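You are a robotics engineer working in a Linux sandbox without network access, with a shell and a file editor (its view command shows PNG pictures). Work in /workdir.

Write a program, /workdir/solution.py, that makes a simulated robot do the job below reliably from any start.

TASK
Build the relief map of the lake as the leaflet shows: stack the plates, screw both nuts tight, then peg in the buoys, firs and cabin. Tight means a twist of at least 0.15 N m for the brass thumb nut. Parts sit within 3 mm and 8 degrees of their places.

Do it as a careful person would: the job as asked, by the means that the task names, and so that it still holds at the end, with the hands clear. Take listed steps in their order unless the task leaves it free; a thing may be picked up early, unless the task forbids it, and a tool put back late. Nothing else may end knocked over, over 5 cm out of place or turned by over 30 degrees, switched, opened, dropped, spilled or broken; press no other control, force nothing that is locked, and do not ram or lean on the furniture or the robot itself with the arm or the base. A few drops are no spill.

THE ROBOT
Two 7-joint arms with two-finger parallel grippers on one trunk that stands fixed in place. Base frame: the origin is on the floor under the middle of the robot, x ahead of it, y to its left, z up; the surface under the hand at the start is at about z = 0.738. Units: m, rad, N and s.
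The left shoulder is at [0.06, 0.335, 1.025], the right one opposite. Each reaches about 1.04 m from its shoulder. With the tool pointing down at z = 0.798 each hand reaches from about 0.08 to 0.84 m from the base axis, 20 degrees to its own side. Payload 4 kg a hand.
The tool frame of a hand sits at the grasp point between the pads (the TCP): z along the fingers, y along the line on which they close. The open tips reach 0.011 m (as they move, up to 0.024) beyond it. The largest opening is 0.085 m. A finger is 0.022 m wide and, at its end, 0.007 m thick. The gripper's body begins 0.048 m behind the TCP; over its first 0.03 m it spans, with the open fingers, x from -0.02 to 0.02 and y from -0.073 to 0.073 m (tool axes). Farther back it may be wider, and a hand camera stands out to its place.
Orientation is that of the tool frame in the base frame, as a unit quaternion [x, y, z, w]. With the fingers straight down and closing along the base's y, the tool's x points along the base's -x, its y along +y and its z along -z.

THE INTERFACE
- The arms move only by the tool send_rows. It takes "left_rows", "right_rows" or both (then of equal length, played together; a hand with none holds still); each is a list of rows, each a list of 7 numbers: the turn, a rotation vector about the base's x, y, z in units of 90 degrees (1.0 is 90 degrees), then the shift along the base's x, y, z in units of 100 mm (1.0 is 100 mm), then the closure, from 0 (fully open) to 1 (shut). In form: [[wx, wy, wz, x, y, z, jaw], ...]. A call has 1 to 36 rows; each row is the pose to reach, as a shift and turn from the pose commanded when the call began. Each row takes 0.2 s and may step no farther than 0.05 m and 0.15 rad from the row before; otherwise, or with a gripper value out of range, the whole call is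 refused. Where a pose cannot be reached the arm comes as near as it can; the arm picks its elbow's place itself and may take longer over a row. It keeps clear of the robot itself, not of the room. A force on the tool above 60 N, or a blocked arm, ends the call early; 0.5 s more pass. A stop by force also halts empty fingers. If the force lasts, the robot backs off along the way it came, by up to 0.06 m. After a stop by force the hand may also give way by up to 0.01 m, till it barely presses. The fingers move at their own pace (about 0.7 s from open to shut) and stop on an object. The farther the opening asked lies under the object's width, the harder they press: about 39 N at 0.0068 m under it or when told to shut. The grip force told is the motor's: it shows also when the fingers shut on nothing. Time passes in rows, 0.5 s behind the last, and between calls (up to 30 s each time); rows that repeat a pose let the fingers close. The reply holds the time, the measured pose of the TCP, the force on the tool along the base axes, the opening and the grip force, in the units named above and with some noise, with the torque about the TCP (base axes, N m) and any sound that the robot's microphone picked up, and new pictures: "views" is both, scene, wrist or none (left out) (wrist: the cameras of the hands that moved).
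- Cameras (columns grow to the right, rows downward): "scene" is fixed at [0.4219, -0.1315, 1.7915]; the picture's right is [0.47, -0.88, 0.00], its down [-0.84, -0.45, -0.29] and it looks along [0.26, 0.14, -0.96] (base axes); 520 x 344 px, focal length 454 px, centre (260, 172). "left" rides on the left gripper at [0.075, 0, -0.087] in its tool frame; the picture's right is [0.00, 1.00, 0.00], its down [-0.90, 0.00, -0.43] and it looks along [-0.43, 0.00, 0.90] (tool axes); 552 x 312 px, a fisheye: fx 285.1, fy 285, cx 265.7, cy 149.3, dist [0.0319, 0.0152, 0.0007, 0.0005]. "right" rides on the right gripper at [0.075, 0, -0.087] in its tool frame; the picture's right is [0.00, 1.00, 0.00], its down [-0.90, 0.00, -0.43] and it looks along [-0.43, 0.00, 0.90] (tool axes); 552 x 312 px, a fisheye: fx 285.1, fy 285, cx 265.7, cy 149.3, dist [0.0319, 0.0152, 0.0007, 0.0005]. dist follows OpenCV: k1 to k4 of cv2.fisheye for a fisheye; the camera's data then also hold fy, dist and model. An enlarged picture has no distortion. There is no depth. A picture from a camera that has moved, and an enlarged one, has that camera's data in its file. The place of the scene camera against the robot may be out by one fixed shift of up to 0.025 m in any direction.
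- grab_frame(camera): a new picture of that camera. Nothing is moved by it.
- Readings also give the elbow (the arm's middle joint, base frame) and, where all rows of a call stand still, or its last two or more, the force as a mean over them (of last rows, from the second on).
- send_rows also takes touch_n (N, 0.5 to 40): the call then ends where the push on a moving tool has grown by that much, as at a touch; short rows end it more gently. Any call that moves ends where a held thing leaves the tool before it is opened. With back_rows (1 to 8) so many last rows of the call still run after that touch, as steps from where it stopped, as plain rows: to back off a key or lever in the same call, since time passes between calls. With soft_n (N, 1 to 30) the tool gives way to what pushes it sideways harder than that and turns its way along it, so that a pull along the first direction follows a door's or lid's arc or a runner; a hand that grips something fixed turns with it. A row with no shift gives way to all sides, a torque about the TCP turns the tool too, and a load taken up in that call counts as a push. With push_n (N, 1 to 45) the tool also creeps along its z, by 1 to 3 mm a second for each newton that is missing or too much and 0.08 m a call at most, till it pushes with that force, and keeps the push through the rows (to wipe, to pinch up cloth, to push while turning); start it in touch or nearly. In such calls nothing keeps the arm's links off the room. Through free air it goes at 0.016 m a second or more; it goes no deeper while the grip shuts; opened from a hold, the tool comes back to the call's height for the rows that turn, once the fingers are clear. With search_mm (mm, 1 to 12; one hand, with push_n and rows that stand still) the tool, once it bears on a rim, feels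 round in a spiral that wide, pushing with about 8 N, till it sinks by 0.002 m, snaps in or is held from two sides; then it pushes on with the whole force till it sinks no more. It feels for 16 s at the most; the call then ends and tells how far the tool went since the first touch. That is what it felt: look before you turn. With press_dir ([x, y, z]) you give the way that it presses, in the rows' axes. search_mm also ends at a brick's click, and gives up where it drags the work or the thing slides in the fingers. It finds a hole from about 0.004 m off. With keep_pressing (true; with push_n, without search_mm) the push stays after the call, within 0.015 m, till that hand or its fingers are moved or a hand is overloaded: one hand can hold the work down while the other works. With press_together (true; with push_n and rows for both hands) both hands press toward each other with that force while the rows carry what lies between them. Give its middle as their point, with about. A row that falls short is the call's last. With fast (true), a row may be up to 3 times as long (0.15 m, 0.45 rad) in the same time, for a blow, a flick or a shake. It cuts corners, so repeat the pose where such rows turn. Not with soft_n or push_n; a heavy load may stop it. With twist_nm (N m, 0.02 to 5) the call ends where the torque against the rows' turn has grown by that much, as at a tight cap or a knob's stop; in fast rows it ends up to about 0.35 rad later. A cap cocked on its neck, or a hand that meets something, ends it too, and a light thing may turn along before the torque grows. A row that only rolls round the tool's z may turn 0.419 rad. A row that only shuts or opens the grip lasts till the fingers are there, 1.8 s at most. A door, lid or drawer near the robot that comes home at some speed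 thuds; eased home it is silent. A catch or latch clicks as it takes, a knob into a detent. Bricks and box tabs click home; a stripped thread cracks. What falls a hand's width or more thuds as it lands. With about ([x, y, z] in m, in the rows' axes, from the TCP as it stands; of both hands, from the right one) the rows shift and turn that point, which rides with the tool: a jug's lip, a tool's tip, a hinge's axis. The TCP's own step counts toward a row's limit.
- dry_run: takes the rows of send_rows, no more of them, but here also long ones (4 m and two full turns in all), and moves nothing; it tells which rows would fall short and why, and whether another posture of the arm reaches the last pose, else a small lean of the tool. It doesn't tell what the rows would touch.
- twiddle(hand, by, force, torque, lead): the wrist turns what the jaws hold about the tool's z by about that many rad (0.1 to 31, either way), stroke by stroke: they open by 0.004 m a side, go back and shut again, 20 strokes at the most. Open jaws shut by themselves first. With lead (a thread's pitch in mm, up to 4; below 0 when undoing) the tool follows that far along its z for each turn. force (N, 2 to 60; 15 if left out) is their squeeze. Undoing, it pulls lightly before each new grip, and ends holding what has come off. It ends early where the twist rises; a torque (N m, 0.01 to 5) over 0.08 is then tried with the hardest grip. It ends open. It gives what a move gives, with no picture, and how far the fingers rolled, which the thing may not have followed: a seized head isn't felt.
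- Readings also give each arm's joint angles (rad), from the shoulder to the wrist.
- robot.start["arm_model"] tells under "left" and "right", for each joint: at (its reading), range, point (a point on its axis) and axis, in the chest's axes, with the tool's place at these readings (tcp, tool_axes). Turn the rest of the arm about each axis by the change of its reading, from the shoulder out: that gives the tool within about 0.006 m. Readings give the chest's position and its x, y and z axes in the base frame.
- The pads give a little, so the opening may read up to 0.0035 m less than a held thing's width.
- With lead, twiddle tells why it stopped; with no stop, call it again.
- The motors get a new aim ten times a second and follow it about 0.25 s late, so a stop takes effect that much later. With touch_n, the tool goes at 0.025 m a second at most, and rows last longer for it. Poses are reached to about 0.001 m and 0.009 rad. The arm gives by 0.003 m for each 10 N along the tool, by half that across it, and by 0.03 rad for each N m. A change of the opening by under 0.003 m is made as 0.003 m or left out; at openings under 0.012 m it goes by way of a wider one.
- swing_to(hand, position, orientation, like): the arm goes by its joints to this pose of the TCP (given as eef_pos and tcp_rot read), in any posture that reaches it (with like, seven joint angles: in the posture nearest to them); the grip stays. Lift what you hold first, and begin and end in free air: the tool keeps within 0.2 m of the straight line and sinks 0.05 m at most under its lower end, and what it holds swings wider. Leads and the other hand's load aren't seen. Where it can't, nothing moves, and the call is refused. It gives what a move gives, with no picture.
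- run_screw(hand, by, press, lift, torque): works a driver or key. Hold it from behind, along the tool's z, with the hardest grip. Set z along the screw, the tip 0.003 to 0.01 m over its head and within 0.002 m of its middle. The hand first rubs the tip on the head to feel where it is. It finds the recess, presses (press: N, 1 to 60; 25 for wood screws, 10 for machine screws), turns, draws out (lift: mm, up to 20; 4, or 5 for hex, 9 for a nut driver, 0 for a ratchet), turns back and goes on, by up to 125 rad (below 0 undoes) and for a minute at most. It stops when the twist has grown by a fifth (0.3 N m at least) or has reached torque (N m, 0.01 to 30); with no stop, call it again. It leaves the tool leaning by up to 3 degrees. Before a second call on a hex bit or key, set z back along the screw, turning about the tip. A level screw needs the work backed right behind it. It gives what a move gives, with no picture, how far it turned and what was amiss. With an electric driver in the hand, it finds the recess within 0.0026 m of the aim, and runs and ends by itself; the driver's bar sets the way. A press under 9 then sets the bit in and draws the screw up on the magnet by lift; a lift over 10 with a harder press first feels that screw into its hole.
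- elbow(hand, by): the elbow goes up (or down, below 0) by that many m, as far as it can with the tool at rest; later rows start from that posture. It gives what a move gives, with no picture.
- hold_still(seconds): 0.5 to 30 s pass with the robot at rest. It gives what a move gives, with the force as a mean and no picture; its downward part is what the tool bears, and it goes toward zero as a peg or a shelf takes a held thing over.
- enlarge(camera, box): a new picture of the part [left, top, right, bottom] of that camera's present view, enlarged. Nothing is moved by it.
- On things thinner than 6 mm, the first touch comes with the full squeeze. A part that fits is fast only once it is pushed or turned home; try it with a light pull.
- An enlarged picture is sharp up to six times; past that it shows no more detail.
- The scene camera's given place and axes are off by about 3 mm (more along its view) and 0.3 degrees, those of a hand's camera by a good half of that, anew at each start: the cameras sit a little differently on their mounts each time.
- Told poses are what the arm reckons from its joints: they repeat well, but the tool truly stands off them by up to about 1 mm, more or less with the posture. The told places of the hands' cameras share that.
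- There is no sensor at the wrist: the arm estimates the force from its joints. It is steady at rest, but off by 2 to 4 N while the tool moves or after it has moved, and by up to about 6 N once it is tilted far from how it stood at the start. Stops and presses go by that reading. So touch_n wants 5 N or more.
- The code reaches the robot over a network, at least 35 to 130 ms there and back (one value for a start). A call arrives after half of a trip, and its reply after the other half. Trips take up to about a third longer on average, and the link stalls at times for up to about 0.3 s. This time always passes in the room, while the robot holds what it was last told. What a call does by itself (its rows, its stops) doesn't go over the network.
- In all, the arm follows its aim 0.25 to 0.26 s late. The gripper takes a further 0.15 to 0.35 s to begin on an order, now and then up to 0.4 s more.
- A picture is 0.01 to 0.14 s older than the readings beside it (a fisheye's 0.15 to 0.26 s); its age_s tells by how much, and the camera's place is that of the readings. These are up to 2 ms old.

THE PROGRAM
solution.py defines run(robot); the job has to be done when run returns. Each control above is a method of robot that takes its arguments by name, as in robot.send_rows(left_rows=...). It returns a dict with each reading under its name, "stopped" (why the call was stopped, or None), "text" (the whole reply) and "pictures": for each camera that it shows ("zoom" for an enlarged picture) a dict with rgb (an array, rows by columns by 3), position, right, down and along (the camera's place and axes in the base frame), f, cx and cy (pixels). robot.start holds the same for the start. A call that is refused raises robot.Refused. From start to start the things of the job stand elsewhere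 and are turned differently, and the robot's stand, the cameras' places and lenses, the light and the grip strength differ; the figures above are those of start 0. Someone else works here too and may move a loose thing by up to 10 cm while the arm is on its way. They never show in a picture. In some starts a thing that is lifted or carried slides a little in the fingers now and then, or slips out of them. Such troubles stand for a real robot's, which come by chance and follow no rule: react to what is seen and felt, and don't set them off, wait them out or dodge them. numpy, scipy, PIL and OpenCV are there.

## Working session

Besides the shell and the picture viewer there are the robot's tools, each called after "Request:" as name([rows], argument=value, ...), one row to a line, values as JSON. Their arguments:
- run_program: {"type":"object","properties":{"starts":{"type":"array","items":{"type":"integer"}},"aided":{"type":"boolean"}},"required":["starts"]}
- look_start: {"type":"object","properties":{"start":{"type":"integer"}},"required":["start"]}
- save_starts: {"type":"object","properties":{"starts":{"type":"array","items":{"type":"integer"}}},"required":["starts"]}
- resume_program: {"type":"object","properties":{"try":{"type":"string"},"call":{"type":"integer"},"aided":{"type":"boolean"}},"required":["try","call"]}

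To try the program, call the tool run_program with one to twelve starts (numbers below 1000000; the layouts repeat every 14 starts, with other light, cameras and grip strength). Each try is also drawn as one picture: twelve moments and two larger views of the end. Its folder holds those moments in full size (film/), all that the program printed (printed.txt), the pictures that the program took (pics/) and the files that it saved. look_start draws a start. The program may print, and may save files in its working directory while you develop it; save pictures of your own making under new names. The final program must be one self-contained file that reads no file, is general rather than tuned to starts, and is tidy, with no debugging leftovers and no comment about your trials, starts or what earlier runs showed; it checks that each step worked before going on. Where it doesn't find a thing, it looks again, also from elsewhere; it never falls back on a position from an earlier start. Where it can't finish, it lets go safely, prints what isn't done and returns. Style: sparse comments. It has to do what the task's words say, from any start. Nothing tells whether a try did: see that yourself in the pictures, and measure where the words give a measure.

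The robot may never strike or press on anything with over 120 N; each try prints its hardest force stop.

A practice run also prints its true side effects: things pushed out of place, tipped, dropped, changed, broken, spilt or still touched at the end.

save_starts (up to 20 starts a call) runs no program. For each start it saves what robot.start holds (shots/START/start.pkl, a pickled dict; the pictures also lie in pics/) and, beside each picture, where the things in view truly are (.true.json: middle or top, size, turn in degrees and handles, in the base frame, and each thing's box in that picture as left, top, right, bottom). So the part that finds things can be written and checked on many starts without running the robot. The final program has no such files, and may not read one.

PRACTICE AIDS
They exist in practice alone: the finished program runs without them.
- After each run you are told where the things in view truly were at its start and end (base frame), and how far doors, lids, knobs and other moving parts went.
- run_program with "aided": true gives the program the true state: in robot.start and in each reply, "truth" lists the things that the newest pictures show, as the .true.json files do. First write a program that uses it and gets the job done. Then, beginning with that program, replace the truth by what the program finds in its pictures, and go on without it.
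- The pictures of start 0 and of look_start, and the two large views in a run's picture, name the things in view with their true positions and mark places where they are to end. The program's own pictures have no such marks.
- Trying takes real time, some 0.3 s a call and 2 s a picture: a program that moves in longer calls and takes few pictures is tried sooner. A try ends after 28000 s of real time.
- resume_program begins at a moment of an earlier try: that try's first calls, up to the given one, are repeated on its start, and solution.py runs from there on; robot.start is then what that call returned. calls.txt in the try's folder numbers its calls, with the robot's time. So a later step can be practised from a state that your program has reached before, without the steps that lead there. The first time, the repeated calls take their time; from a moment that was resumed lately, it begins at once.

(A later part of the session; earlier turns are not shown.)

```bash
cd /workdir && cat src/a_head.py src/b_kit.py src/e_arm.py
```

```text
"""Builds the lake relief map: plates, thumb nuts, buoys, firs and cabin."""
import copy
import itertools
from collections import Counter
from contextlib import suppress
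from dataclasses import dataclass
from functools import cache, cached_property

import cv2
import numpy as np
from numpy.linalg import inv as inverse
from scipy.ndimage import gaussian_filter1d, maximum_filter1d, uniform_filter1d
from scipy.spatial.distance import cdist
from scipy.spatial.transform import Rotation

MM = 0.001
DEG = np.pi / 180
UP = np.array([0.0, 0.0, 1.0])


class Trouble(Exception):
    """A step did not go as planned."""


# Poses are 4x4 matrices.

def pose(p=(0, 0, 0), R=np.eye(3)):
    T = np.eye(4)
    T[:3, :3], T[:3, 3] = R, p
    return T


def rot(x=0.0, y=0.0, z=0.0):
    return cv2.Rodrigues(np.array([x, y, z], float))[0]


def rotvec(R):
    return Rotation.from_matrix(R).as_rotvec()


def apply(T, points):
    return np.asarray(points, float) @ T[:3, :3].T + T[:3, 3]


def apply_each(poses, points):
    return points @ poses[:, :3, :3].transpose(0, 2, 1) + poses[:, None, :3, 3]


def shifted(T, by):
    return pose(T[:3, 3] + by, T[:3, :3])


def turned(T, R, about):
    return pose(about + R @ (T[:3, 3] - about), R @ T[:3, :3])


def apart(A, B):
    return np.linalg.norm(A[:3, 3] - B[:3, 3]), np.linalg.norm(rotvec(A[:3, :3] @ B[:3, :3].T))


def close_to(A, B, distance, angle):
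    shift, turn = apart(A, B)
    return shift < distance and turn < angle


def between(A, B, share):
    turn = rotvec(B[:3, :3] @ A[:3, :3].T)
    return pose(A[:3, 3] + share * (B[:3, 3] - A[:3, 3]), rot(*turn * share) @ A[:3, :3])


def yaw_of(T):
    return np.arctan2(T[1, 0], T[0, 0])


def tilt_of(T):
    return np.arccos(np.clip(T[2, 2], -1, 1))


def levelled(T):
    return pose(T[:3, 3], rot(z=yaw_of(T)))


def wrap(angle):
    return (angle + np.pi) % (2 * np.pi) - np.pi


def tool_axes(heading, lean=0.0):
    """Fingers down, camera on the side of heading; lean swings the fingers that way."""
    return rot(z=heading) @ rot(y=-lean) @ np.diag([1.0, -1.0, -1.0])


def circle(count):
    angle = np.arange(count) * 2 * np.pi / count
    return np.c_[np.cos(angle), np.sin(angle)]


def rectangle(half_x, half_y):
    return np.array([[1, 1], [-1, 1], [-1, -1], [1, -1]]) * [half_x, half_y]


def box(x, y, z):
    return np.array(list(itertools.product(x, y, z)), float)


def at_height(points, z):
    return np.c_[points, np.full(len(points), z)]


class Shape:
    """What shows of a part, given in mm: convex solids, and flat outlines with their colour inside or outside."""

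    def __init__(self, solids=(), lines=(), mirrors_below=-1):
        self.mirrors_below = mirrors_below * MM
        self.solids = [(points * MM, colours) for points, colours in solids]
        self.lines = [(points * MM, colours, sign) for points, colours, sign in lines]
        self.points = np.vstack([item[0] for item in self.solids + self.lines])
        self.centre = (self.points.min(0) + self.points.max(0)) / 2
        self.radius = np.linalg.norm(self.points - self.centre, axis=1).max()


def lathe(*profile):
    return np.vstack([at_height(circle(24) * radius, z) for radius, z in profile])


# The kit, in mm, with x along a board's length and z up from a part's foot.
PLATES = ("purple", "blue", "teal", "green")
BUOYS = ("white", "red", "yellow")
PEGS = BUOYS + ("fir",)
DARK = ("brown", "grey", "walnut")
SHORE_RADII = {
    "purple": [21.2, 20.9, 19.9, 18.6, 17.6, 16.6, 15.8, 15.2, 14.7, 14.3, 14.1, 13.9, 13.9, 14.0, 14.4, 14.9,
               15.7, 16.5, 17.7, 19.0, 20.1, 20.8, 20.9, 20.2, 19.3, 18.5, 18.2, 17.7, 17.2, 16.7, 16.0, 15.6,
               15.2, 15.0, 14.9, 14.9, 15.0, 15.2, 15.4, 15.7, 16.1, 16.4, 16.8, 17.2, 17.7, 18.5, 19.5, 20.6],
    "blue": [37.2, 37.6, 36.2, 33.9, 31.7, 30.0, 28.8, 27.8, 27.1, 26.6, 26.3, 26.2, 26.5, 26.9, 27.8, 29.0,
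             30.9, 33.3, 36.3, 39.9, 43.4, 45.7, 45.5, 42.9, 39.8, 37.9, 36.8, 35.2, 33.2, 31.2, 29.5, 28.2,
             27.1, 26.4, 25.9, 25.6, 25.6, 25.6, 25.8, 26.1, 26.5, 27.0, 27.5, 28.1, 28.9, 30.2, 32.2, 34.9],
    "teal": [54.3, 55.1, 52.9, 49.5, 46.1, 43.6, 41.7, 40.4, 39.5, 38.9, 38.5, 38.4, 38.8, 39.6, 40.9, 42.8,
             45.7, 49.5, 54.4, 60.1, 65.9, 69.8, 69.3, 64.6, 59.2, 56.4, 54.9, 52.5, 49.6, 46.8, 44.2, 42.3,
             40.7, 39.6, 38.8, 38.4, 38.3, 38.3, 38.6, 38.9, 39.3, 39.8, 40.4, 41.0, 41.9, 43.7, 46.7, 50.8],
    "green": [69.7, 71.9, 70.6, 67.1, 63.5, 60.4, 58.3, 56.9, 56.1, 55.6, 55.5, 55.7, 56.3, 57.5, 59.4, 62.2,
              66.2, 71.5, 78.1, 85.4, 91.6, 94.4, 91.6, 84.3, 77.7, 74.6, 72.5, 69.7, 66.1, 62.6, 59.5, 57.1,
              55.2, 53.9, 52.9, 52.3, 52.0, 51.9, 52.1, 52.3, 52.5, 52.9, 53.1, 53.5, 54.6, 56.5, 60.1, 65.0],
}
LAKE = np.array([10, -6])
SHORES = {name: circle(48) * np.array(radii)[:, None] + LAKE for name, radii in SHORE_RADII.items()}
POSTS = [(-85, -55), (85, 55)]
# The leaflet's places: part, plate, hole.
PLACES = [
    ("white", "purple", (-15.4, 8.8)),
    ("red", "blue", (-38.45, -6.0)),
    ("yellow", "blue", (54.55, -6.0)),
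    ("white", "teal", (54.0, -26.5)),
    ("red", "teal", (33.55, 34.6)),
    ("yellow", "teal", (-35.95, 40.0)),
    ("fir", "green", (53, 60)),
    ("fir", "green", (-88, 57)),
    ("fir", "green", (-90, -24)),
    ("cabin", "green", (82, -55)),
]
RACK_SLOT = (-42, 21)
RACK_HOLES = [(x, y) for x in (-84, -42, 0, 42, 84) for y in (-21, 21) if (x, y) != RACK_SLOT]
HALF_SIZE = {**{name: (100, 70) for name in PLATES}, "base": (100, 70), "rack": (104, 41)}
THICKNESS = {**{name: 8 * MM for name in PLATES}, "base": 12 * MM, "rack": 14 * MM}
POST_TOP = 52 * MM
PIN = 7 * MM
NUT = 21 * MM
PITCH = 1 * MM
THREAD = 5.6 * MM
TIGHT = 0.152
COUNTS = {"white": 2, "red": 2, "yellow": 2, "fir": 3, "cabin": 1, "nut": 2}


def plate_shape(name):
    lines = [(rectangle(100, 70), 1), (SHORES[name], -1)] + [(circle(24) * 3.62 + post, -1) for post in POSTS]
    for part, plate, place in PLACES:
        if plate == name:
            edge = rectangle(5.4, 3.4) if part == "cabin" else circle(24) * (5.25 if part in BUOYS else 2.83)
            lines.append((edge + place, -1))
    return Shape(lines=[(at_height(points, 8), (name,), sign) for points, sign in lines])


def buoy_shape(name):
    colours = ("white", "grey") if name == "white" else (name,)
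    return Shape([(lathe((5.97, 7), (5.97, 20), (3, 26)), colours),
                  (lathe((3, 26), (3.97, 31), (2, 34)), colours)])


def plate_bulk(name):
    rays = circle(48)
    edge = LAKE + rays * np.min((np.array([100, 70]) - np.sign(rays) * LAKE) / (abs(rays) + 1e-9), 1, keepdims=True)
    for corner in rectangle(100, 70):
        edge[np.argmin(np.linalg.norm(edge - corner, axis=1))] = corner
    wedges = [np.r_[SHORES[name][[i - 1, i]], edge[[i - 1, i]]] for i in range(48)]
    return [np.r_[at_height(wedge, 0), at_height(wedge, 8)] * MM for wedge in wedges]


SHAPES = {
    **{name: plate_shape(name) for name in PLATES},
    **{name: buoy_shape(name) for name in BUOYS},
    "fir": Shape([(lathe((7.96, 7), (7.96, 15), (6, 18)), ("fir",)),
                  (lathe((7, 18), (4, 26)), ("fir",)), (lathe((5, 26), (0.3, 38)), ("fir",))]),
    "cabin": Shape([(np.r_[box((-11.9, 11.9), (-8.8, 8.8), [20]), box((-11.9, 11.9), [0], [27])], ("red",)),
                    (box((-11, 11), (-8, 8), (7, 20)), DARK)]),
    "nut": Shape([(lathe((10.7, 0.5), (10.7, 8.5), (10.45, 12.5)), ("brass", "knurl"))], mirrors_below=7.5),
    "base": Shape([(box((-99.9, 99.9), (-69.9, 69.9), (0.3, 11.7)), DARK)],
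                  [(at_height(rectangle(30, 24) + LAKE, 12), ("patch", "purple"), 1)]),
    "posts": Shape([(lathe((2.9, 45), (2.9, 50.7), (1.9, 51.7)) + [*post, 0], ("brass", "knurl")) for post in POSTS]),
    "rack": Shape(lines=[(at_height(circle(24) * 3 + hole, 14), ("wood",), -1) for hole in RACK_HOLES]
                  + [(at_height(rectangle(5.65, 3.65) + RACK_SLOT, 14), ("wood",), -1)]),
    "leaflet": Shape(lines=[(np.array([[-210, 0, 0], [210, 0, 0], [210, 148, 257], [-210, 148, 257]]),
                             ("white", "grey"), 1)]),
}
# The room that a thing takes, as convex solids.
BULK = {
    **{name: plate_bulk(name) for name in PLATES},
    **{name: [points for points, _ in SHAPES[name].solids] + [lathe((1.7, 0), (2.5, 0.8), (2.5, 7)) * MM]
       for name in PEGS},
    "cabin": [points for points, _ in SHAPES["cabin"].solids] + [box((-5, 5), (-3, 3), (0, 7)) * MM],
    "nut": [SHAPES["nut"].points, lathe((7, 0), (7, 14)) * MM],
    "base": [box((-100, 100), (-70, 70), (0, 12)) * MM] + [(lathe((3, 12), (3, 52)) + [*post, 0]) * MM for post in POSTS],
    "rack": [box((-104, 104), (-41, 41), (0, 14)) * MM],
    "leaflet": [box((-212, 212), (z * 0.577, 290), (z, z + 10)) * MM for z in range(0, 260, 10)],
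}
# How a part can come to rest: turns about its x and y, in degrees.
RESTS = {**{name: [(0, 0), (0, 90)] for name in BUOYS}, "fir": [(0, 0), (0, 90), (0, 105)],
         "cabin": [(0, 0), (86, 0), (0, 86), (144, 0)], "nut": [(0, 0), (0, 90)]}
# Where a part may be gripped: between which heights, and its widths by its turn in the hand.
GRIP_BANDS = {**{name: (7, 20, {0: 12}) for name in BUOYS}, "fir": (7, 15, {0: 16}),
              "cabin": (7, 20, {0: 16, 90: 22}), "nut": (0.5, 12.5, {0: 21})}


# The hand, in the tool frame.
FULL_OPENING = 85.3 * MM


def tip_depth(opening):
    return (24.4 - 57.15 + np.sqrt(57.15 ** 2 - (opening / MM / 2 - 5.5) ** 2)) * MM


def pads(opening):
    gap, tip = opening / MM / 2, tip_depth(opening) / MM
    corner = circle(24)[:7] * 5 + [6, tip - 5]
    profile = np.r_[corner, corner * [-1, 1], [[11, tip - 38], [-11, tip - 38]]]
    return [np.array([[x, side * y, z] for x, z in profile for y in (gap, gap + 6.5)]) for side in (1, -1)]


def finger_boxes(opening):
    gap, tip = opening / MM / 2, tip_depth(opening) / MM
    return [(x, (side * (gap + inner), side * (gap + outer)), (tip - back, tip - front))
            for x, inner, outer, back, front in (((-11, 11), 0, 7, 38, 0), ((-7.5, 7.5), 7, 13.5, 45, 6.5),
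                                                 ((-14, 14), 0, 34, 60, 41)) for side in (1, -1)]


BODY_BOXES = [
    ((-20, 20), (-72, 72), (-85, -40)),
    ((-55, 38), (-38, 38), (-120, -81)),
    ((62, 96), (-15, 15), (-115, -83)),
    ((-38, 81), (-47, 47), (-162, -140)),
    ((-45, 45), (-45, 45), (-260, -162)),
    ((-50, 50), (-70, 70), (-360, -260)),
]


UPPER_ARM, FOREARM, HAND_LENGTH = 0.4208, 0.3143, 0.3095


def heading_of(T):
    return np.arctan2(T[..., 0, 1], -T[..., 1, 1])


def wrist_of(T):
    return T[..., :3, 3] - HAND_LENGTH * T[..., :3, 2]


def eased(steps):
    """Shares of a way that is so many full steps long, with a soft start and end."""
    rising = np.arange(1, int(steps) + 5)
    pace = np.minimum(np.minimum(rising, rising[::-1]), 4)
    return np.cumsum(pace) / pace.sum()


def line(start, goal, step=0.04):
    shift, turn = apart(start, goal)
    return [between(start, goal, share) for share in eased(max(shift / step, turn / 0.13))]


class Arm:
    def __init__(self, robot, side, readings):
        self.robot, self.side, self.readings = robot, side, readings
        self.sign = 1 if side == "left" else -1
        self.shoulder = np.array([0.06, 0.335 * self.sign, 1.025])
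        self.lens = robot.start["pictures"][side]
        self.told_mount = self.mount = inverse(self.pose) @ camera_pose(self.lens)
        self.balance = np.zeros(3)
        self.aim, self.jaw = self.pose, 0.0
        self.load = None
        self.whim = 0.0

    @property
    def pose(self):
        turn = Rotation.from_quat(self.readings[self.side + "_tcp_rot"])
        return pose(self.readings[self.side + "_eef_pos"], turn.as_matrix())

    @property
    def opening(self):
        return self.readings[self.side + "_gripper_width"]

    @property
    def squeeze(self):
        return self.readings[self.side + "_grasp_force"]

    @property
    def joints(self):
        return np.array(self.readings[self.side + "_joint angles"])

    def call(self, control, **arguments):
        try:
            reply = getattr(self.robot, control)(**arguments)
        except self.robot.Refused as refusal:
            raise Trouble(f"{control} was refused: {refusal}") from refusal
        self.readings.update(reply)
        return reply

    def postures(self, poses):
        """Joint angles, with the elbow up, for an array of tool poses."""
        x, y, z = (wrist_of(poses) - self.shoulder).T
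        span = np.sqrt(x * x + y * y + z * z)
        swing = np.arctan2(y, x)
        bend = np.arccos(np.clip((span ** 2 - UPPER_ARM ** 2 - FOREARM ** 2) / (2 * UPPER_ARM * FOREARM), -1, 1))
        dip = np.arccos(z / span) - np.arctan2(FOREARM * np.sin(bend), UPPER_ARM + FOREARM * np.cos(bend))
        ahead, left, up = poses[:, :3, :3].transpose(1, 2, 0)
        out, side = np.cos(swing) * ahead + np.sin(swing) * left, np.cos(swing) * left - np.sin(swing) * ahead
        pitch = dip + bend
        under, along = np.cos(pitch) * out - np.sin(pitch) * up, np.sin(pitch) * out + np.cos(pitch) * up
        way = np.where(under[2] < 0, -1, 1)
        twist = np.arctan2(way * side[2], way * under[2])
        roll = np.arctan2(-way * along[1], way * along[0])
        flex = way * np.arccos(np.clip(along[2], -1, 1))
        return np.c_[-self.sign * swing, dip, 0 * dip, bend, self.sign * twist, flex, self.sign * roll]

    def strain(self, poses):
        """How awkward each tool pose is; infinite where it is out of reach. A whim favours some other heading."""
        swing, _, _, bend, twist, flex, roll = self.postures(poses).T
        within = ((bend > 0.36) & (bend < 2.42) & (abs(flex) < 1.93) & (abs(roll) < 2.7) & (abs(swing) < 1.1)
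                  & (self.sign * wrist_of(poses)[:, 1] > -0.2) & (self.sign * poses[:, 1, 3] > -0.22))
        straight_wrist = np.maximum(0.35 - abs(flex), 0) * (1 + 2 * abs(twist))
        rolled = 0.08 * roll ** 2 + self.whim * (1 + np.cos(2 * roll + 40 * self.whim))
        return np.where(within, 2 * np.maximum(0.75 - bend, 0) + rolled + straight_wrist, np.inf)

    def drawn_in(self, T):
        """The pose, moved towards the shoulder as far as it lies beyond the arm's length."""
        way = wrist_of(T) - self.shoulder
        return shifted(T, way * [1, 1, 0] * min(np.sqrt(0.725 ** 2 - way[2] ** 2) / np.hypot(*way[:2]) - 1, 0))

    def follow(self, path, **options):
        """Sends the poses as rows; gives why the move was stopped, or None."""
        while path:
            rows = []
            for T in path[:36]:
                turn = rotvec(T[:3, :3] @ self.aim[:3, :3].T)
                rows.append([*turn / (np.pi / 2), *(T[:3, 3] - self.aim[:3, 3]) * 10, self.jaw])
                if np.linalg.norm(turn) > 2.9:
                    break
            stopped = self.call("send_rows", **{self.side + "_rows": np.array(rows).tolist()}, **options)["stopped"]
            if stopped:
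                self.aim = self.pose
                return stopped
            self.aim, path = path[len(rows) - 1], path[len(rows):]
        return None

    def glide(self, path, **options):
        """A move through free air, which has to end at its last pose."""
        stopped = self.follow(path + path[-1:] * 3, **options)
        if stopped or not close_to(self.pose, self.aim, 3 * MM, 1.5 * DEG):
            raise Trouble(f"the {self.side} hand did not arrive: {stopped or 'out of reach'}")
        # The readings scatter round the commanded pose.
        self.aim = between(self.aim, self.pose, 0.2)

    def move(self, goal, step=0.04, **options):
        self.glide(line(self.aim, goal, step), **options)

    def press(self, goal, step, force):
        """A slow move that may end at a touch; gives how far above the goal it ended."""
        self.follow(line(self.aim, goal, step) + [goal], touch_n=force)
        return self.pose[2, 3] - goal[2, 3]

    def lift(self, height):
        """Goes up as far as the arm allows."""
        goal = self.drawn_in(shifted(self.aim, height * UP))
        stopped = self.follow(line(self.aim, goal, 0.02) + [goal])
        if stopped:
            raise Trouble(f"the {self.side} arm was stopped: {stopped}")

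    def roll(self, angle, torque):
        """Rolls what is between the open fingers clockwise; tells whether it withstood the torque."""
        stopped = self.call("twiddle", hand=self.side, by=angle, torque=torque)["stopped"]
        self.aim = self.pose
        return "torque asked" in (stopped or "")

    def swing(self, goal):
        stopped = self.call("swing_to", hand=self.side, position=goal[:3, 3].tolist(),
                            orientation=Rotation.from_matrix(goal[:3, :3]).as_quat().tolist(),
                            like=self.postures(goal[None])[0].tolist())["stopped"]
        self.aim = self.pose
        if stopped:
            raise Trouble(f"the {self.side} arm was stopped: {stopped}")

    def set_opening(self, opening, wait=True):
        self.jaw = max(1 - opening / FULL_OPENING, 0.0)
        if wait:
            self.follow([self.aim] * 2)

    def route(self, goal):
        """Poses that lead over to the goal, turning the way that the wrist allows."""
        ends = np.array([self.aim, goal])
        points = np.c_[wrist_of(ends)[:, :2], ends[:, 2, 3]]
        swings = np.arctan2(points[:, 1] - self.shoulder[1], points[:, 0] - self.shoulder[0])
        headings = swings + wrap(heading_of(ends) - swings)
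        leans = [rot(z=-heading) @ T[:3, :3] for heading, T in zip(headings, ends)]
        lean, turn, shift = rotvec(leans[1] @ leans[0].T), headings[1] - headings[0], points[1] - points[0]
        angle = np.hypot(np.linalg.norm(lean), turn)
        sweep = HAND_LENGTH * (np.linalg.norm(lean) + abs(turn) * np.linalg.norm(ends[:, :2, 2], axis=1).max())
        path = []
        for share in eased(max((np.linalg.norm(shift) + sweep) / 0.04, angle / 0.12)):
            R = rot(z=headings[0] + share * turn) @ rot(*lean * share) @ leans[0]
            path.append(pose(points[0] + share * shift + HAND_LENGTH * R[:, 2] * [1, 1, 0], R))
        return path

    def picture(self, left, right, row):
        """An enlarged square picture; its sides and middle row are given as tangents."""
        lens = self.lens
        matrix = np.array([[lens["f"], 0, lens["cx"]], [0, lens["fy"], lens["cy"]], [0, 0, 1]])
        ends = cv2.fisheye.distortPoints(np.array([[[left, row], [right, row]]]), matrix, np.array(lens["dist"]))[0]
        height, width = lens["rgb"].shape[:2]
        middle = np.clip(ends[:, 1].mean(), 5, height - 5)
        frame = [np.clip(ends[0, 0], 0, width - 40), middle - 4, np.clip(ends[1, 0], 40, width), middle + 4]
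        return self.call("enlarge", camera=self.side, box=[float(edge) for edge in frame])["pictures"]["zoom"]

    def view(self, picture):
        tool = camera_pose(picture) @ inverse(self.told_mount)
        hand = [apply(tool, box(*sides) * MM) for sides in finger_boxes(self.opening) + BODY_BOXES[:1]]
        return View(picture, tool, self.mount, self.balance, hand)

    def look(self, point, radius):
        x, y, depth = apply(inverse(self.pose @ self.mount), point)
        depth = max(depth, 0.08)
        left, right = np.clip([(x - radius) / depth, (x + radius) / depth], -1, 1)
        return self.view(self.picture(left, right, np.clip(y / depth, -0.6, 0.6)))

    def calibrate(self):
        """Takes the white balance from the table, and the camera's true place from the open fingers."""
        picture = self.picture(-0.65, 0.65, 0.3)
        self.balance = white_balance(self.view(picture))
        tool = camera_pose(picture) @ inverse(self.told_mount)
        shape = Shape([(points, DARK + ("patch",)) for points in pads(FULL_OPENING)])
        hand = [apply(tool, box(*sides) * MM) for sides in finger_boxes(FULL_OPENING)[2:] + BODY_BOXES[:1]]
        fits = []
        for depth in (-6 * MM, 0, 6 * MM):
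            mount = self.told_mount @ pose(depth * UP)
            for reach in (5 * MM, 4 * MM, 1.5 * MM):
                seen, quality = fit(shape, tool, [View(picture, tool, mount, self.balance, hand)], reach,
                                    [4 * MM] * 3 + [0.05 * DEG] * 3)
                mount = inverse(seen) @ tool @ mount
            fits.append((quality, mount))
        quality, self.mount = max(fits, key=lambda result: result[0])
        return quality
```

```bash
cd /workdir && cat src/f_plan.py
```

```text
SLACK = 8 * MM
RELEASE = 5 * MM


@dataclass
class Grip:
    """A thing's pose in the tool frame, and its width between the fingers."""
    hold: np.ndarray
    width: float
    cost: float = 0.0
    thing: Thing = None

    @property
    def bulk(self):
        return [apply(self.hold, solid) for solid in BULK[self.thing.kind]]


@dataclass(eq=False)
class Target:
    """Poses, in a board's frame, any of which will do; entry is the height there at which the thing meets its seat."""
    board: Thing
    poses: np.ndarray
    costs: np.ndarray = 0.0
    entry: float = None
    turning: bool = False

    def in_world(self):
        return self.board.pose @ self.poses if self.board else self.poses

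    def holds(self, part, margin=2.2 * MM):
        seat = self.in_world()[0]
        askew = abs(wrap(2 * (yaw_of(part.pose) - yaw_of(seat)))) / 2 if part.kind == "cabin" else 0
        return apart(part.pose, seat)[0] < margin and max(tilt_of(part.pose), askew) < 7 * DEG


@dataclass
class Plan:
    cost: float
    arm: Arm
    grip: Grip
    source: np.ndarray
    target: Target
    choice: int

    @property
    def goal(self):
        return self.target.in_world()[self.choice]


def twins(kind, T):
    """The poses in which a thing looks the same as at T."""
    step = 360 if kind in PLATES else 180 if kind == "cabin" else 15
    if step == 15 and tilt_of(T) > 3 * DEG:
        T = T @ pose(R=rot(z=np.arctan2(T[2, 1], T[2, 0])))
    return np.array([T @ pose(R=rot(z=degrees * DEG)) for degrees in range(0, 360, step)])


def part_grips(kind):
    low, high, widths = GRIP_BANDS[kind]
    for (spin, width), angle in itertools.product(widths.items(), range(-180, 180, 5)):
        R = tool_axes(0, angle * DEG).T @ rot(z=spin * DEG)
        tip = tip_depth(width * MM) / MM
        for x, inset in itertools.product((-8, -4, 0, 4, 8), range(-3, 7)):
            foot = np.array([x, 0, tip - inset]) - R[:, 2] * (low + high) / 2
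            band = foot + np.outer(np.linspace(low, high, 60), R[:, 2])
            contact = (high - low) * np.mean((abs(band[:, 0]) < 10.5) & (band[:, 2] < tip))
            if contact > 3.8:
                yield Grip(pose(foot * MM, R), width * MM, (6 / contact) ** 2 + (x / 16) ** 2)


def plate_grips(name):
    """One finger in the lake and the other on the outer edge."""
    for quarter in range(4):
        side = rot(z=quarter * 90 * DEG)
        shore = SHORES[name] @ side[:2, :2]
        half = HALF_SIZE[name][1 - quarter % 2]
        near = shore[np.roll(shore, -1, 0)[:, 0] > shore[:, 0]]
        near = near[np.argsort(near[:, 0])]
        for along in np.arange(near[0, 0] + 13, near[-1, 0] - 11, 2):
            rims = half + np.interp([along - 11, along + 11], *near.T)
            width, slope = rims.max(), np.ptp(rims) / 22
            if width > 72 or slope > 0.13:
                continue
            tip = tip_depth(width * MM) / MM
            pad = box(np.linspace(-11, 11, 23), [0], tip - np.arange(20))
            for heading, lean, lift in itertools.product((0, 180), range(-20, 25, 5), (1, 2)):
                R = tool_axes(heading * DEG, lean * DEG)
                points = pad @ R.T
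                height = lift - points[:, 2].min()
                sunk = points[points[:, 2] + height < 8, 0]
                tool = pose(np.array([along - (sunk.min() + sunk.max()) / 2, width / 2 - half, height]) * MM, R)
                cost = 12 * slope + (along / 45) ** 2 + 4 * (quarter % 2) + (lean / 12) ** 4 + 0.5 * (lift - 1)
                yield Grip(inverse(pose(R=side) @ tool), width * MM, cost)


@cache
def grips_of(kind):
    grips = list(plate_grips(kind) if kind in PLATES else part_grips(kind))
    return grips, np.array([inverse(grip.hold) for grip in grips])


def undersides(boxes, spacing):
    """Points on those faces of the hand's boxes that can look down."""
    points = []
    for sides in boxes:
        x, y, z = (np.linspace(*ends, int(np.ptp(ends) / spacing) + 2) for ends in sides)
        points += [box(x, y, z[-1:]), box(sides[0], y, z[:-1])]
    return np.vstack(points) * MM


@cache
def hand_points(millimetres):
    fingers = finger_boxes(millimetres * MM)
    return undersides(fingers[:4], 3.6), np.r_[undersides(fingers[4:] + BODY_BOXES[:4], 13), undersides(BODY_BOXES[4:], 30)]


def crowding(maps, tools, openings):
    """A cost for how near each tool pose comes to other things; infinite where it touches."""
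    hands = [hand_points(round(opening / MM)) for opening in openings]
    fingers, body = apply_each(tools, np.vstack([hand[0] for hand in hands])), apply_each(tools, hands[-1][1])
    hits = [(World.grid.read(image, points) > points[..., 2]).any(1)
            for image, points in zip(maps, (fingers, fingers, fingers, body))]
    return np.where(hits[0] | hits[3], np.inf, 0.8 * hits[1] + 0.3 * hits[2])


def cheapest(maps, tools, costs, openings):
    """The least of the costs once crowding is added, and its index."""
    best = (np.inf, None)
    order = np.argsort(costs)[:np.isfinite(costs).sum()]
    for begin in range(0, len(order), 12):
        batch = order[begin:begin + 12]
        if costs[batch[0]] >= best[0]:
            break
        totals = costs[batch] + crowding(maps, tools[batch], openings)
        if totals.min() < best[0]:
            best = (totals.min(), batch[np.argmin(totals)])
    return best


def effort(arm, tools_on_thing, poses):
    """The cost of reaching a thing, for each grip and each of its poses."""
    if len(poses) > 48:
        return np.hstack([effort(arm, tools_on_thing, half) for half in np.array_split(poses, 2)])
    upward = np.einsum("pi,gij->gpj", poses[:, 2, :3], tools_on_thing[:, :3, :3])
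    lean = np.arctan2(upward[..., 0], -upward[..., 2]) / DEG
    grip, place = np.nonzero((abs(upward[..., 1]) < 0.25) & (lean > -51) & (lean < 62))
    costs = np.full(lean.shape, np.inf)
    if len(grip):
        costs[grip, place] = arm.strain(poses[place] @ tools_on_thing[grip]) + ((lean[grip, place] - 5) / 64) ** 2
    return costs


class Access:
    """What it costs an arm to hold a thing at a target, grip by grip; crowding is added on demand."""

    def __init__(self, arm, kind, target, maps, gaps):
        self.poses, self.maps, self.gaps = target.in_world(), maps, np.array(gaps)
        self.grips, self.tools = grips_of(kind)
        self.costs = np.float32(effort(arm, self.tools, self.poses) + target.costs)
        if target.turning:
            self.costs = maximum_filter1d(self.costs, 7, axis=1, mode="wrap")
        self.bounds, self.choices = self.costs.min(1, initial=np.inf), {}

    def settle(self, index):
        if index not in self.choices:
            self.bounds[index], self.choices[index] = cheapest(
                self.maps, self.poses @ self.tools[index], self.costs[index], self.grips[index].width + self.gaps)
        return self.bounds[index]


class Planner:
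    """Chooses grips and ways for one thing among all the others."""

    def __init__(self, world, arms, thing=None, ignored=()):
        self.world, self.arms, self.thing = world, arms, thing
        self.heights = world.heights(without=[thing, *ignored])
        self.here = thing and Target(None, twins(thing.kind, thing.pose))
        self.accesses = {}

    @staticmethod
    def padded(heights):
        return [cv2.dilate(heights, kernel) + above * MM for kernel, above in
                ((np.ones((3, 3), np.uint8), 0.5), (disc(3), 0.9), (disc(5), 0.9), (disc(9), 5))]

    @cached_property
    def round_goal(self):
        return self.padded(self.heights)

    @cached_property
    def round_source(self):
        """Next to the thing, the height at which it was seen counts for more than that of its support."""
        heights = self.heights.copy()
        foot = np.vstack(self.thing.bulk)[:, 2].min()
        heights[abs(heights - foot) < 2.5 * MM] = foot
        if self.thing.kind in PLATES:
            for solid in self.thing.bulk:
                self.world.grid.cover(heights, solid)
        return self.padded(heights)

    def access(self, arm, target):
        kind = self.thing.kind
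        if (arm, target) not in self.accesses:
            if target is self.here:
                maps, gaps = self.round_source, [SLACK] if kind in PLATES else [0, SLACK]
            else:
                maps, gaps = self.round_goal, [0, RELEASE if target.board else SLACK]
            self.accesses[arm, target] = Access(arm, kind, target, maps, gaps)
        return self.accesses[arm, target]

    def transfer(self, targets, start=None, limit=np.inf):
        """The best way to bring the thing to one of the targets in one go, or None."""
        grips, tools = grips_of(self.thing.kind)
        best = None
        for target, arm in itertools.product(targets, self.arms):
            taking, placing = self.access(arm, start or self.here), self.access(arm, target)
            bounds = taking.bounds + placing.bounds + [grip.cost for grip in grips]
            for index in np.argsort(bounds):
                if bounds[index] >= limit:
                    break
                first, second = (placing, taking) if start else (taking, placing)
                cost = grips[index].cost + first.settle(index)
                if cost + second.bounds[index] < limit and cost + second.settle(index) < limit:
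                    limit = cost + second.bounds[index]
                    best = Plan(limit, arm, grips[index], taking.poses[taking.choices[index]] @ tools[index],
                                target, placing.choices[index])
        return best

    def blockers(self, plan, parts):
        """The parts that the hand would come too near."""
        tools = np.array([plan.source, plan.goal @ inverse(plan.grip.hold)])
        hand = apply_each(tools, np.vstack(hand_points(round((plan.grip.width + SLACK) / MM)))).reshape(-1, 3)
        return [part for part in parts if cdist(np.vstack(part.bulk), hand).min() < 8 * MM]

    def placing(self, arm, target):
        """Which of the target's poses suits the thing as it is held, or None."""
        tool, goals, width = inverse(arm.load.hold), target.in_world(), arm.load.width
        costs = effort(arm, tool[None], goals)[0] + target.costs
        return cheapest(self.round_goal, pose(1.5 * MM * UP) @ goals @ tool, costs, [width, width + RELEASE])[1]

    def free_poses(self, turns):
        """Poses in which the thing, turned in one of these ways, would lie on the bare table with room round it."""
        world, kind = self.world, self.thing.kind
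        room = cv2.distanceTransform(world.tabletop & (self.heights < world.table + MM), cv2.DIST_L2, 3) * MM
        points = box(np.linspace(-0.1, 0.1, 15), np.linspace(-0.07, 0.07, 11), [0]) if kind in PLATES else SHAPES[kind].points
        poses = np.array([shifted(T, (x, y, 0)) for T in [resting(kind, R, np.zeros(2), world.table) for R in turns]
                          for x in np.arange(0.33, 0.8, 0.03) for y in np.arange(-0.48, 0.5, 0.03)])
        return poses[world.grid.read(room, apply_each(poses, points)).min(1) > (0.015 if kind in PLATES else 0.03)]

    def refuge(self, arm):
        """A tool pose near by that sets the load down on the table, however it is held."""
        load = arm.load
        turns = [rot(z=degrees * DEG) @ (arm.aim @ load.hold)[:3, :3] for degrees in range(0, 360, 15)]
        tools = self.free_poses(turns) @ inverse(load.hold)
        for _ in range(8 if len(tools) else 0):
            costs = arm.strain(tools) + 3 * np.linalg.norm(tools[:, :2, 3] - (0.5, 0), axis=1)
            _, best = cheapest(self.round_goal, tools, costs, [load.width + RELEASE])
            if best is not None:
                return tools[best]
            tools[:, 2, 3] += 3 * MM
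        raise Trouble("there is no room to set the load down")

    def stroke(self, arm, tool, axis, back=True):
        """Poses of a clockwise turn about an upright axis, through the tool pose, as long as arm and room allow."""
        ends = []
        for way in (1 if back else 0, -1):
            angles = way * np.arange(0, 85, 5) * DEG
            poses = np.array([turned(tool, rot(z=angle), axis) for angle in angles[1:]])
            poses[:, 2, 3] += 2 * MM
            free = np.isfinite(arm.strain(poses) + crowding(self.round_goal, poses, [NUT + SLACK]))
            ends.append(angles[np.cumprod(free).sum()])
        return [turned(tool, rot(z=ends[0] - share * np.ptp(ends)), axis) for share in [0, *eased(np.ptp(ends) / 0.12)]]

    def rolling_grip(self, arm, heading, foot):
        """The most upright tool pose that has a nut on its axis, with the pads as deep as the plate allows."""
        leans = np.arange(-30, 31, 2) * DEG
        top, tips = GRIP_BANDS["nut"][1] * MM, (2 + 14 * abs(np.sin(leans))) * MM
        tools = np.array([pose(foot + (top + tip) / 2 * UP, tool_axes(heading, lean)) @ pose(((top - tip) / 2 - tip_depth(NUT)) * UP)
                          for lean, tip in zip(leans, tips)])
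        _, best = cheapest(self.round_goal, tools, arm.strain(tools) + 12 * abs(leans), [NUT + SLACK])
        if best is None:
            raise Trouble("there is no way to try the nut")
        return tools[best]

    def haul(self):
        """An arm, a pose of its shut fingers in a plate's lake, and a free way to draw the plate within reach."""
        plate, world = self.thing, self.world
        ways = at_height(np.vstack([circle(24) * length for length in np.arange(0.03, 0.17, 0.015)]), 0)
        points = apply(plate.pose, box(np.linspace(-0.1, 0.1, 41), np.linspace(-0.07, 0.07, 29), [0]))
        swept = np.array([world.grid.read(self.heights, points + np.linspace(0.2, 1.1, 8)[:, None, None] * way) for way in ways])
        pushing = (swept > world.table + 2 * MM).mean((1, 2)) * 100 + (swept > world.table + 0.011).any((1, 2)) * 5
        ends = np.array([shifted(plate.pose, 0.85 * way) for way in ways])
        tips = pose(-tip_depth(0) * UP)
        options = [(pose(apply(plate.pose, np.r_[LAKE, 2 + 11 * np.sin(lean)] * MM), tool_axes(heading, lean)) @ tips, lean)
                   for heading in np.arange(-90, 91, 15) * DEG for lean in np.arange(0, 45, 5) * DEG]
        tools, leans = map(np.array, zip(*options))
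        choices = []
        for arm in self.arms:
            costs = effort(arm, grips_of(plate.kind)[1], ends) + [[grip.cost] for grip in grips_of(plate.kind)[0]]
            costs = costs.min(0) + pushing + 8 * np.linalg.norm(ways, axis=1)
            cost, best = cheapest(self.round_source, tools, arm.strain(tools) + 2 * leans, [0])
            if cost + costs.min() < np.inf:
                choices.append((cost + costs.min(), arm, tools[best], ways[np.argmin(costs)]))
        if not choices:
            raise Trouble(f"the {plate.kind} plate is out of reach")
        _, arm, tool, way = min(choices, key=lambda choice: choice[0])
        toward = way / np.linalg.norm(way)
        play = np.max((SHORES[plate.kind] - LAKE) @ (toward @ plate.pose[:3, :2])) * MM - 8 * MM
        return arm, tool, way + play * toward

    def detour(self, targets, stations, limit):
        """The first leg of the best way by one of the stations, or None."""
        best, found = None, 0
        for station in stations:
            first = self.transfer([station], limit=limit - 0.3)
            second = first and self.transfer(targets, station, limit - first.cost)
            if second:
                first.cost += second.cost
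                best, limit = first, first.cost
            for arm in self.arms:
                del self.accesses[arm, station]
            found += best is not None
            if found > 40:
                break
        return best

    def safe_height(self, arm, path):
        """The height of the tool at which hand and load clear everything along a path."""
        heights = cv2.dilate(np.maximum(self.heights, self.world.table + 0.047), np.ones((31, 31), np.uint8))
        points = [*hand_points(round(arm.opening / MM)), *hand_points(round((1 - arm.jaw) * FULL_OPENING / MM))]
        if arm.load:
            points += arm.load.bulk + [solid.mean(0) for solid in arm.load.bulk]
        path = np.array(path)
        points = apply_each(path, np.vstack(points))
        return min((self.world.grid.read(heights, points) - points[..., 2] + path[:, 2:3, 3]).max() + 0.015, 1.15)
```

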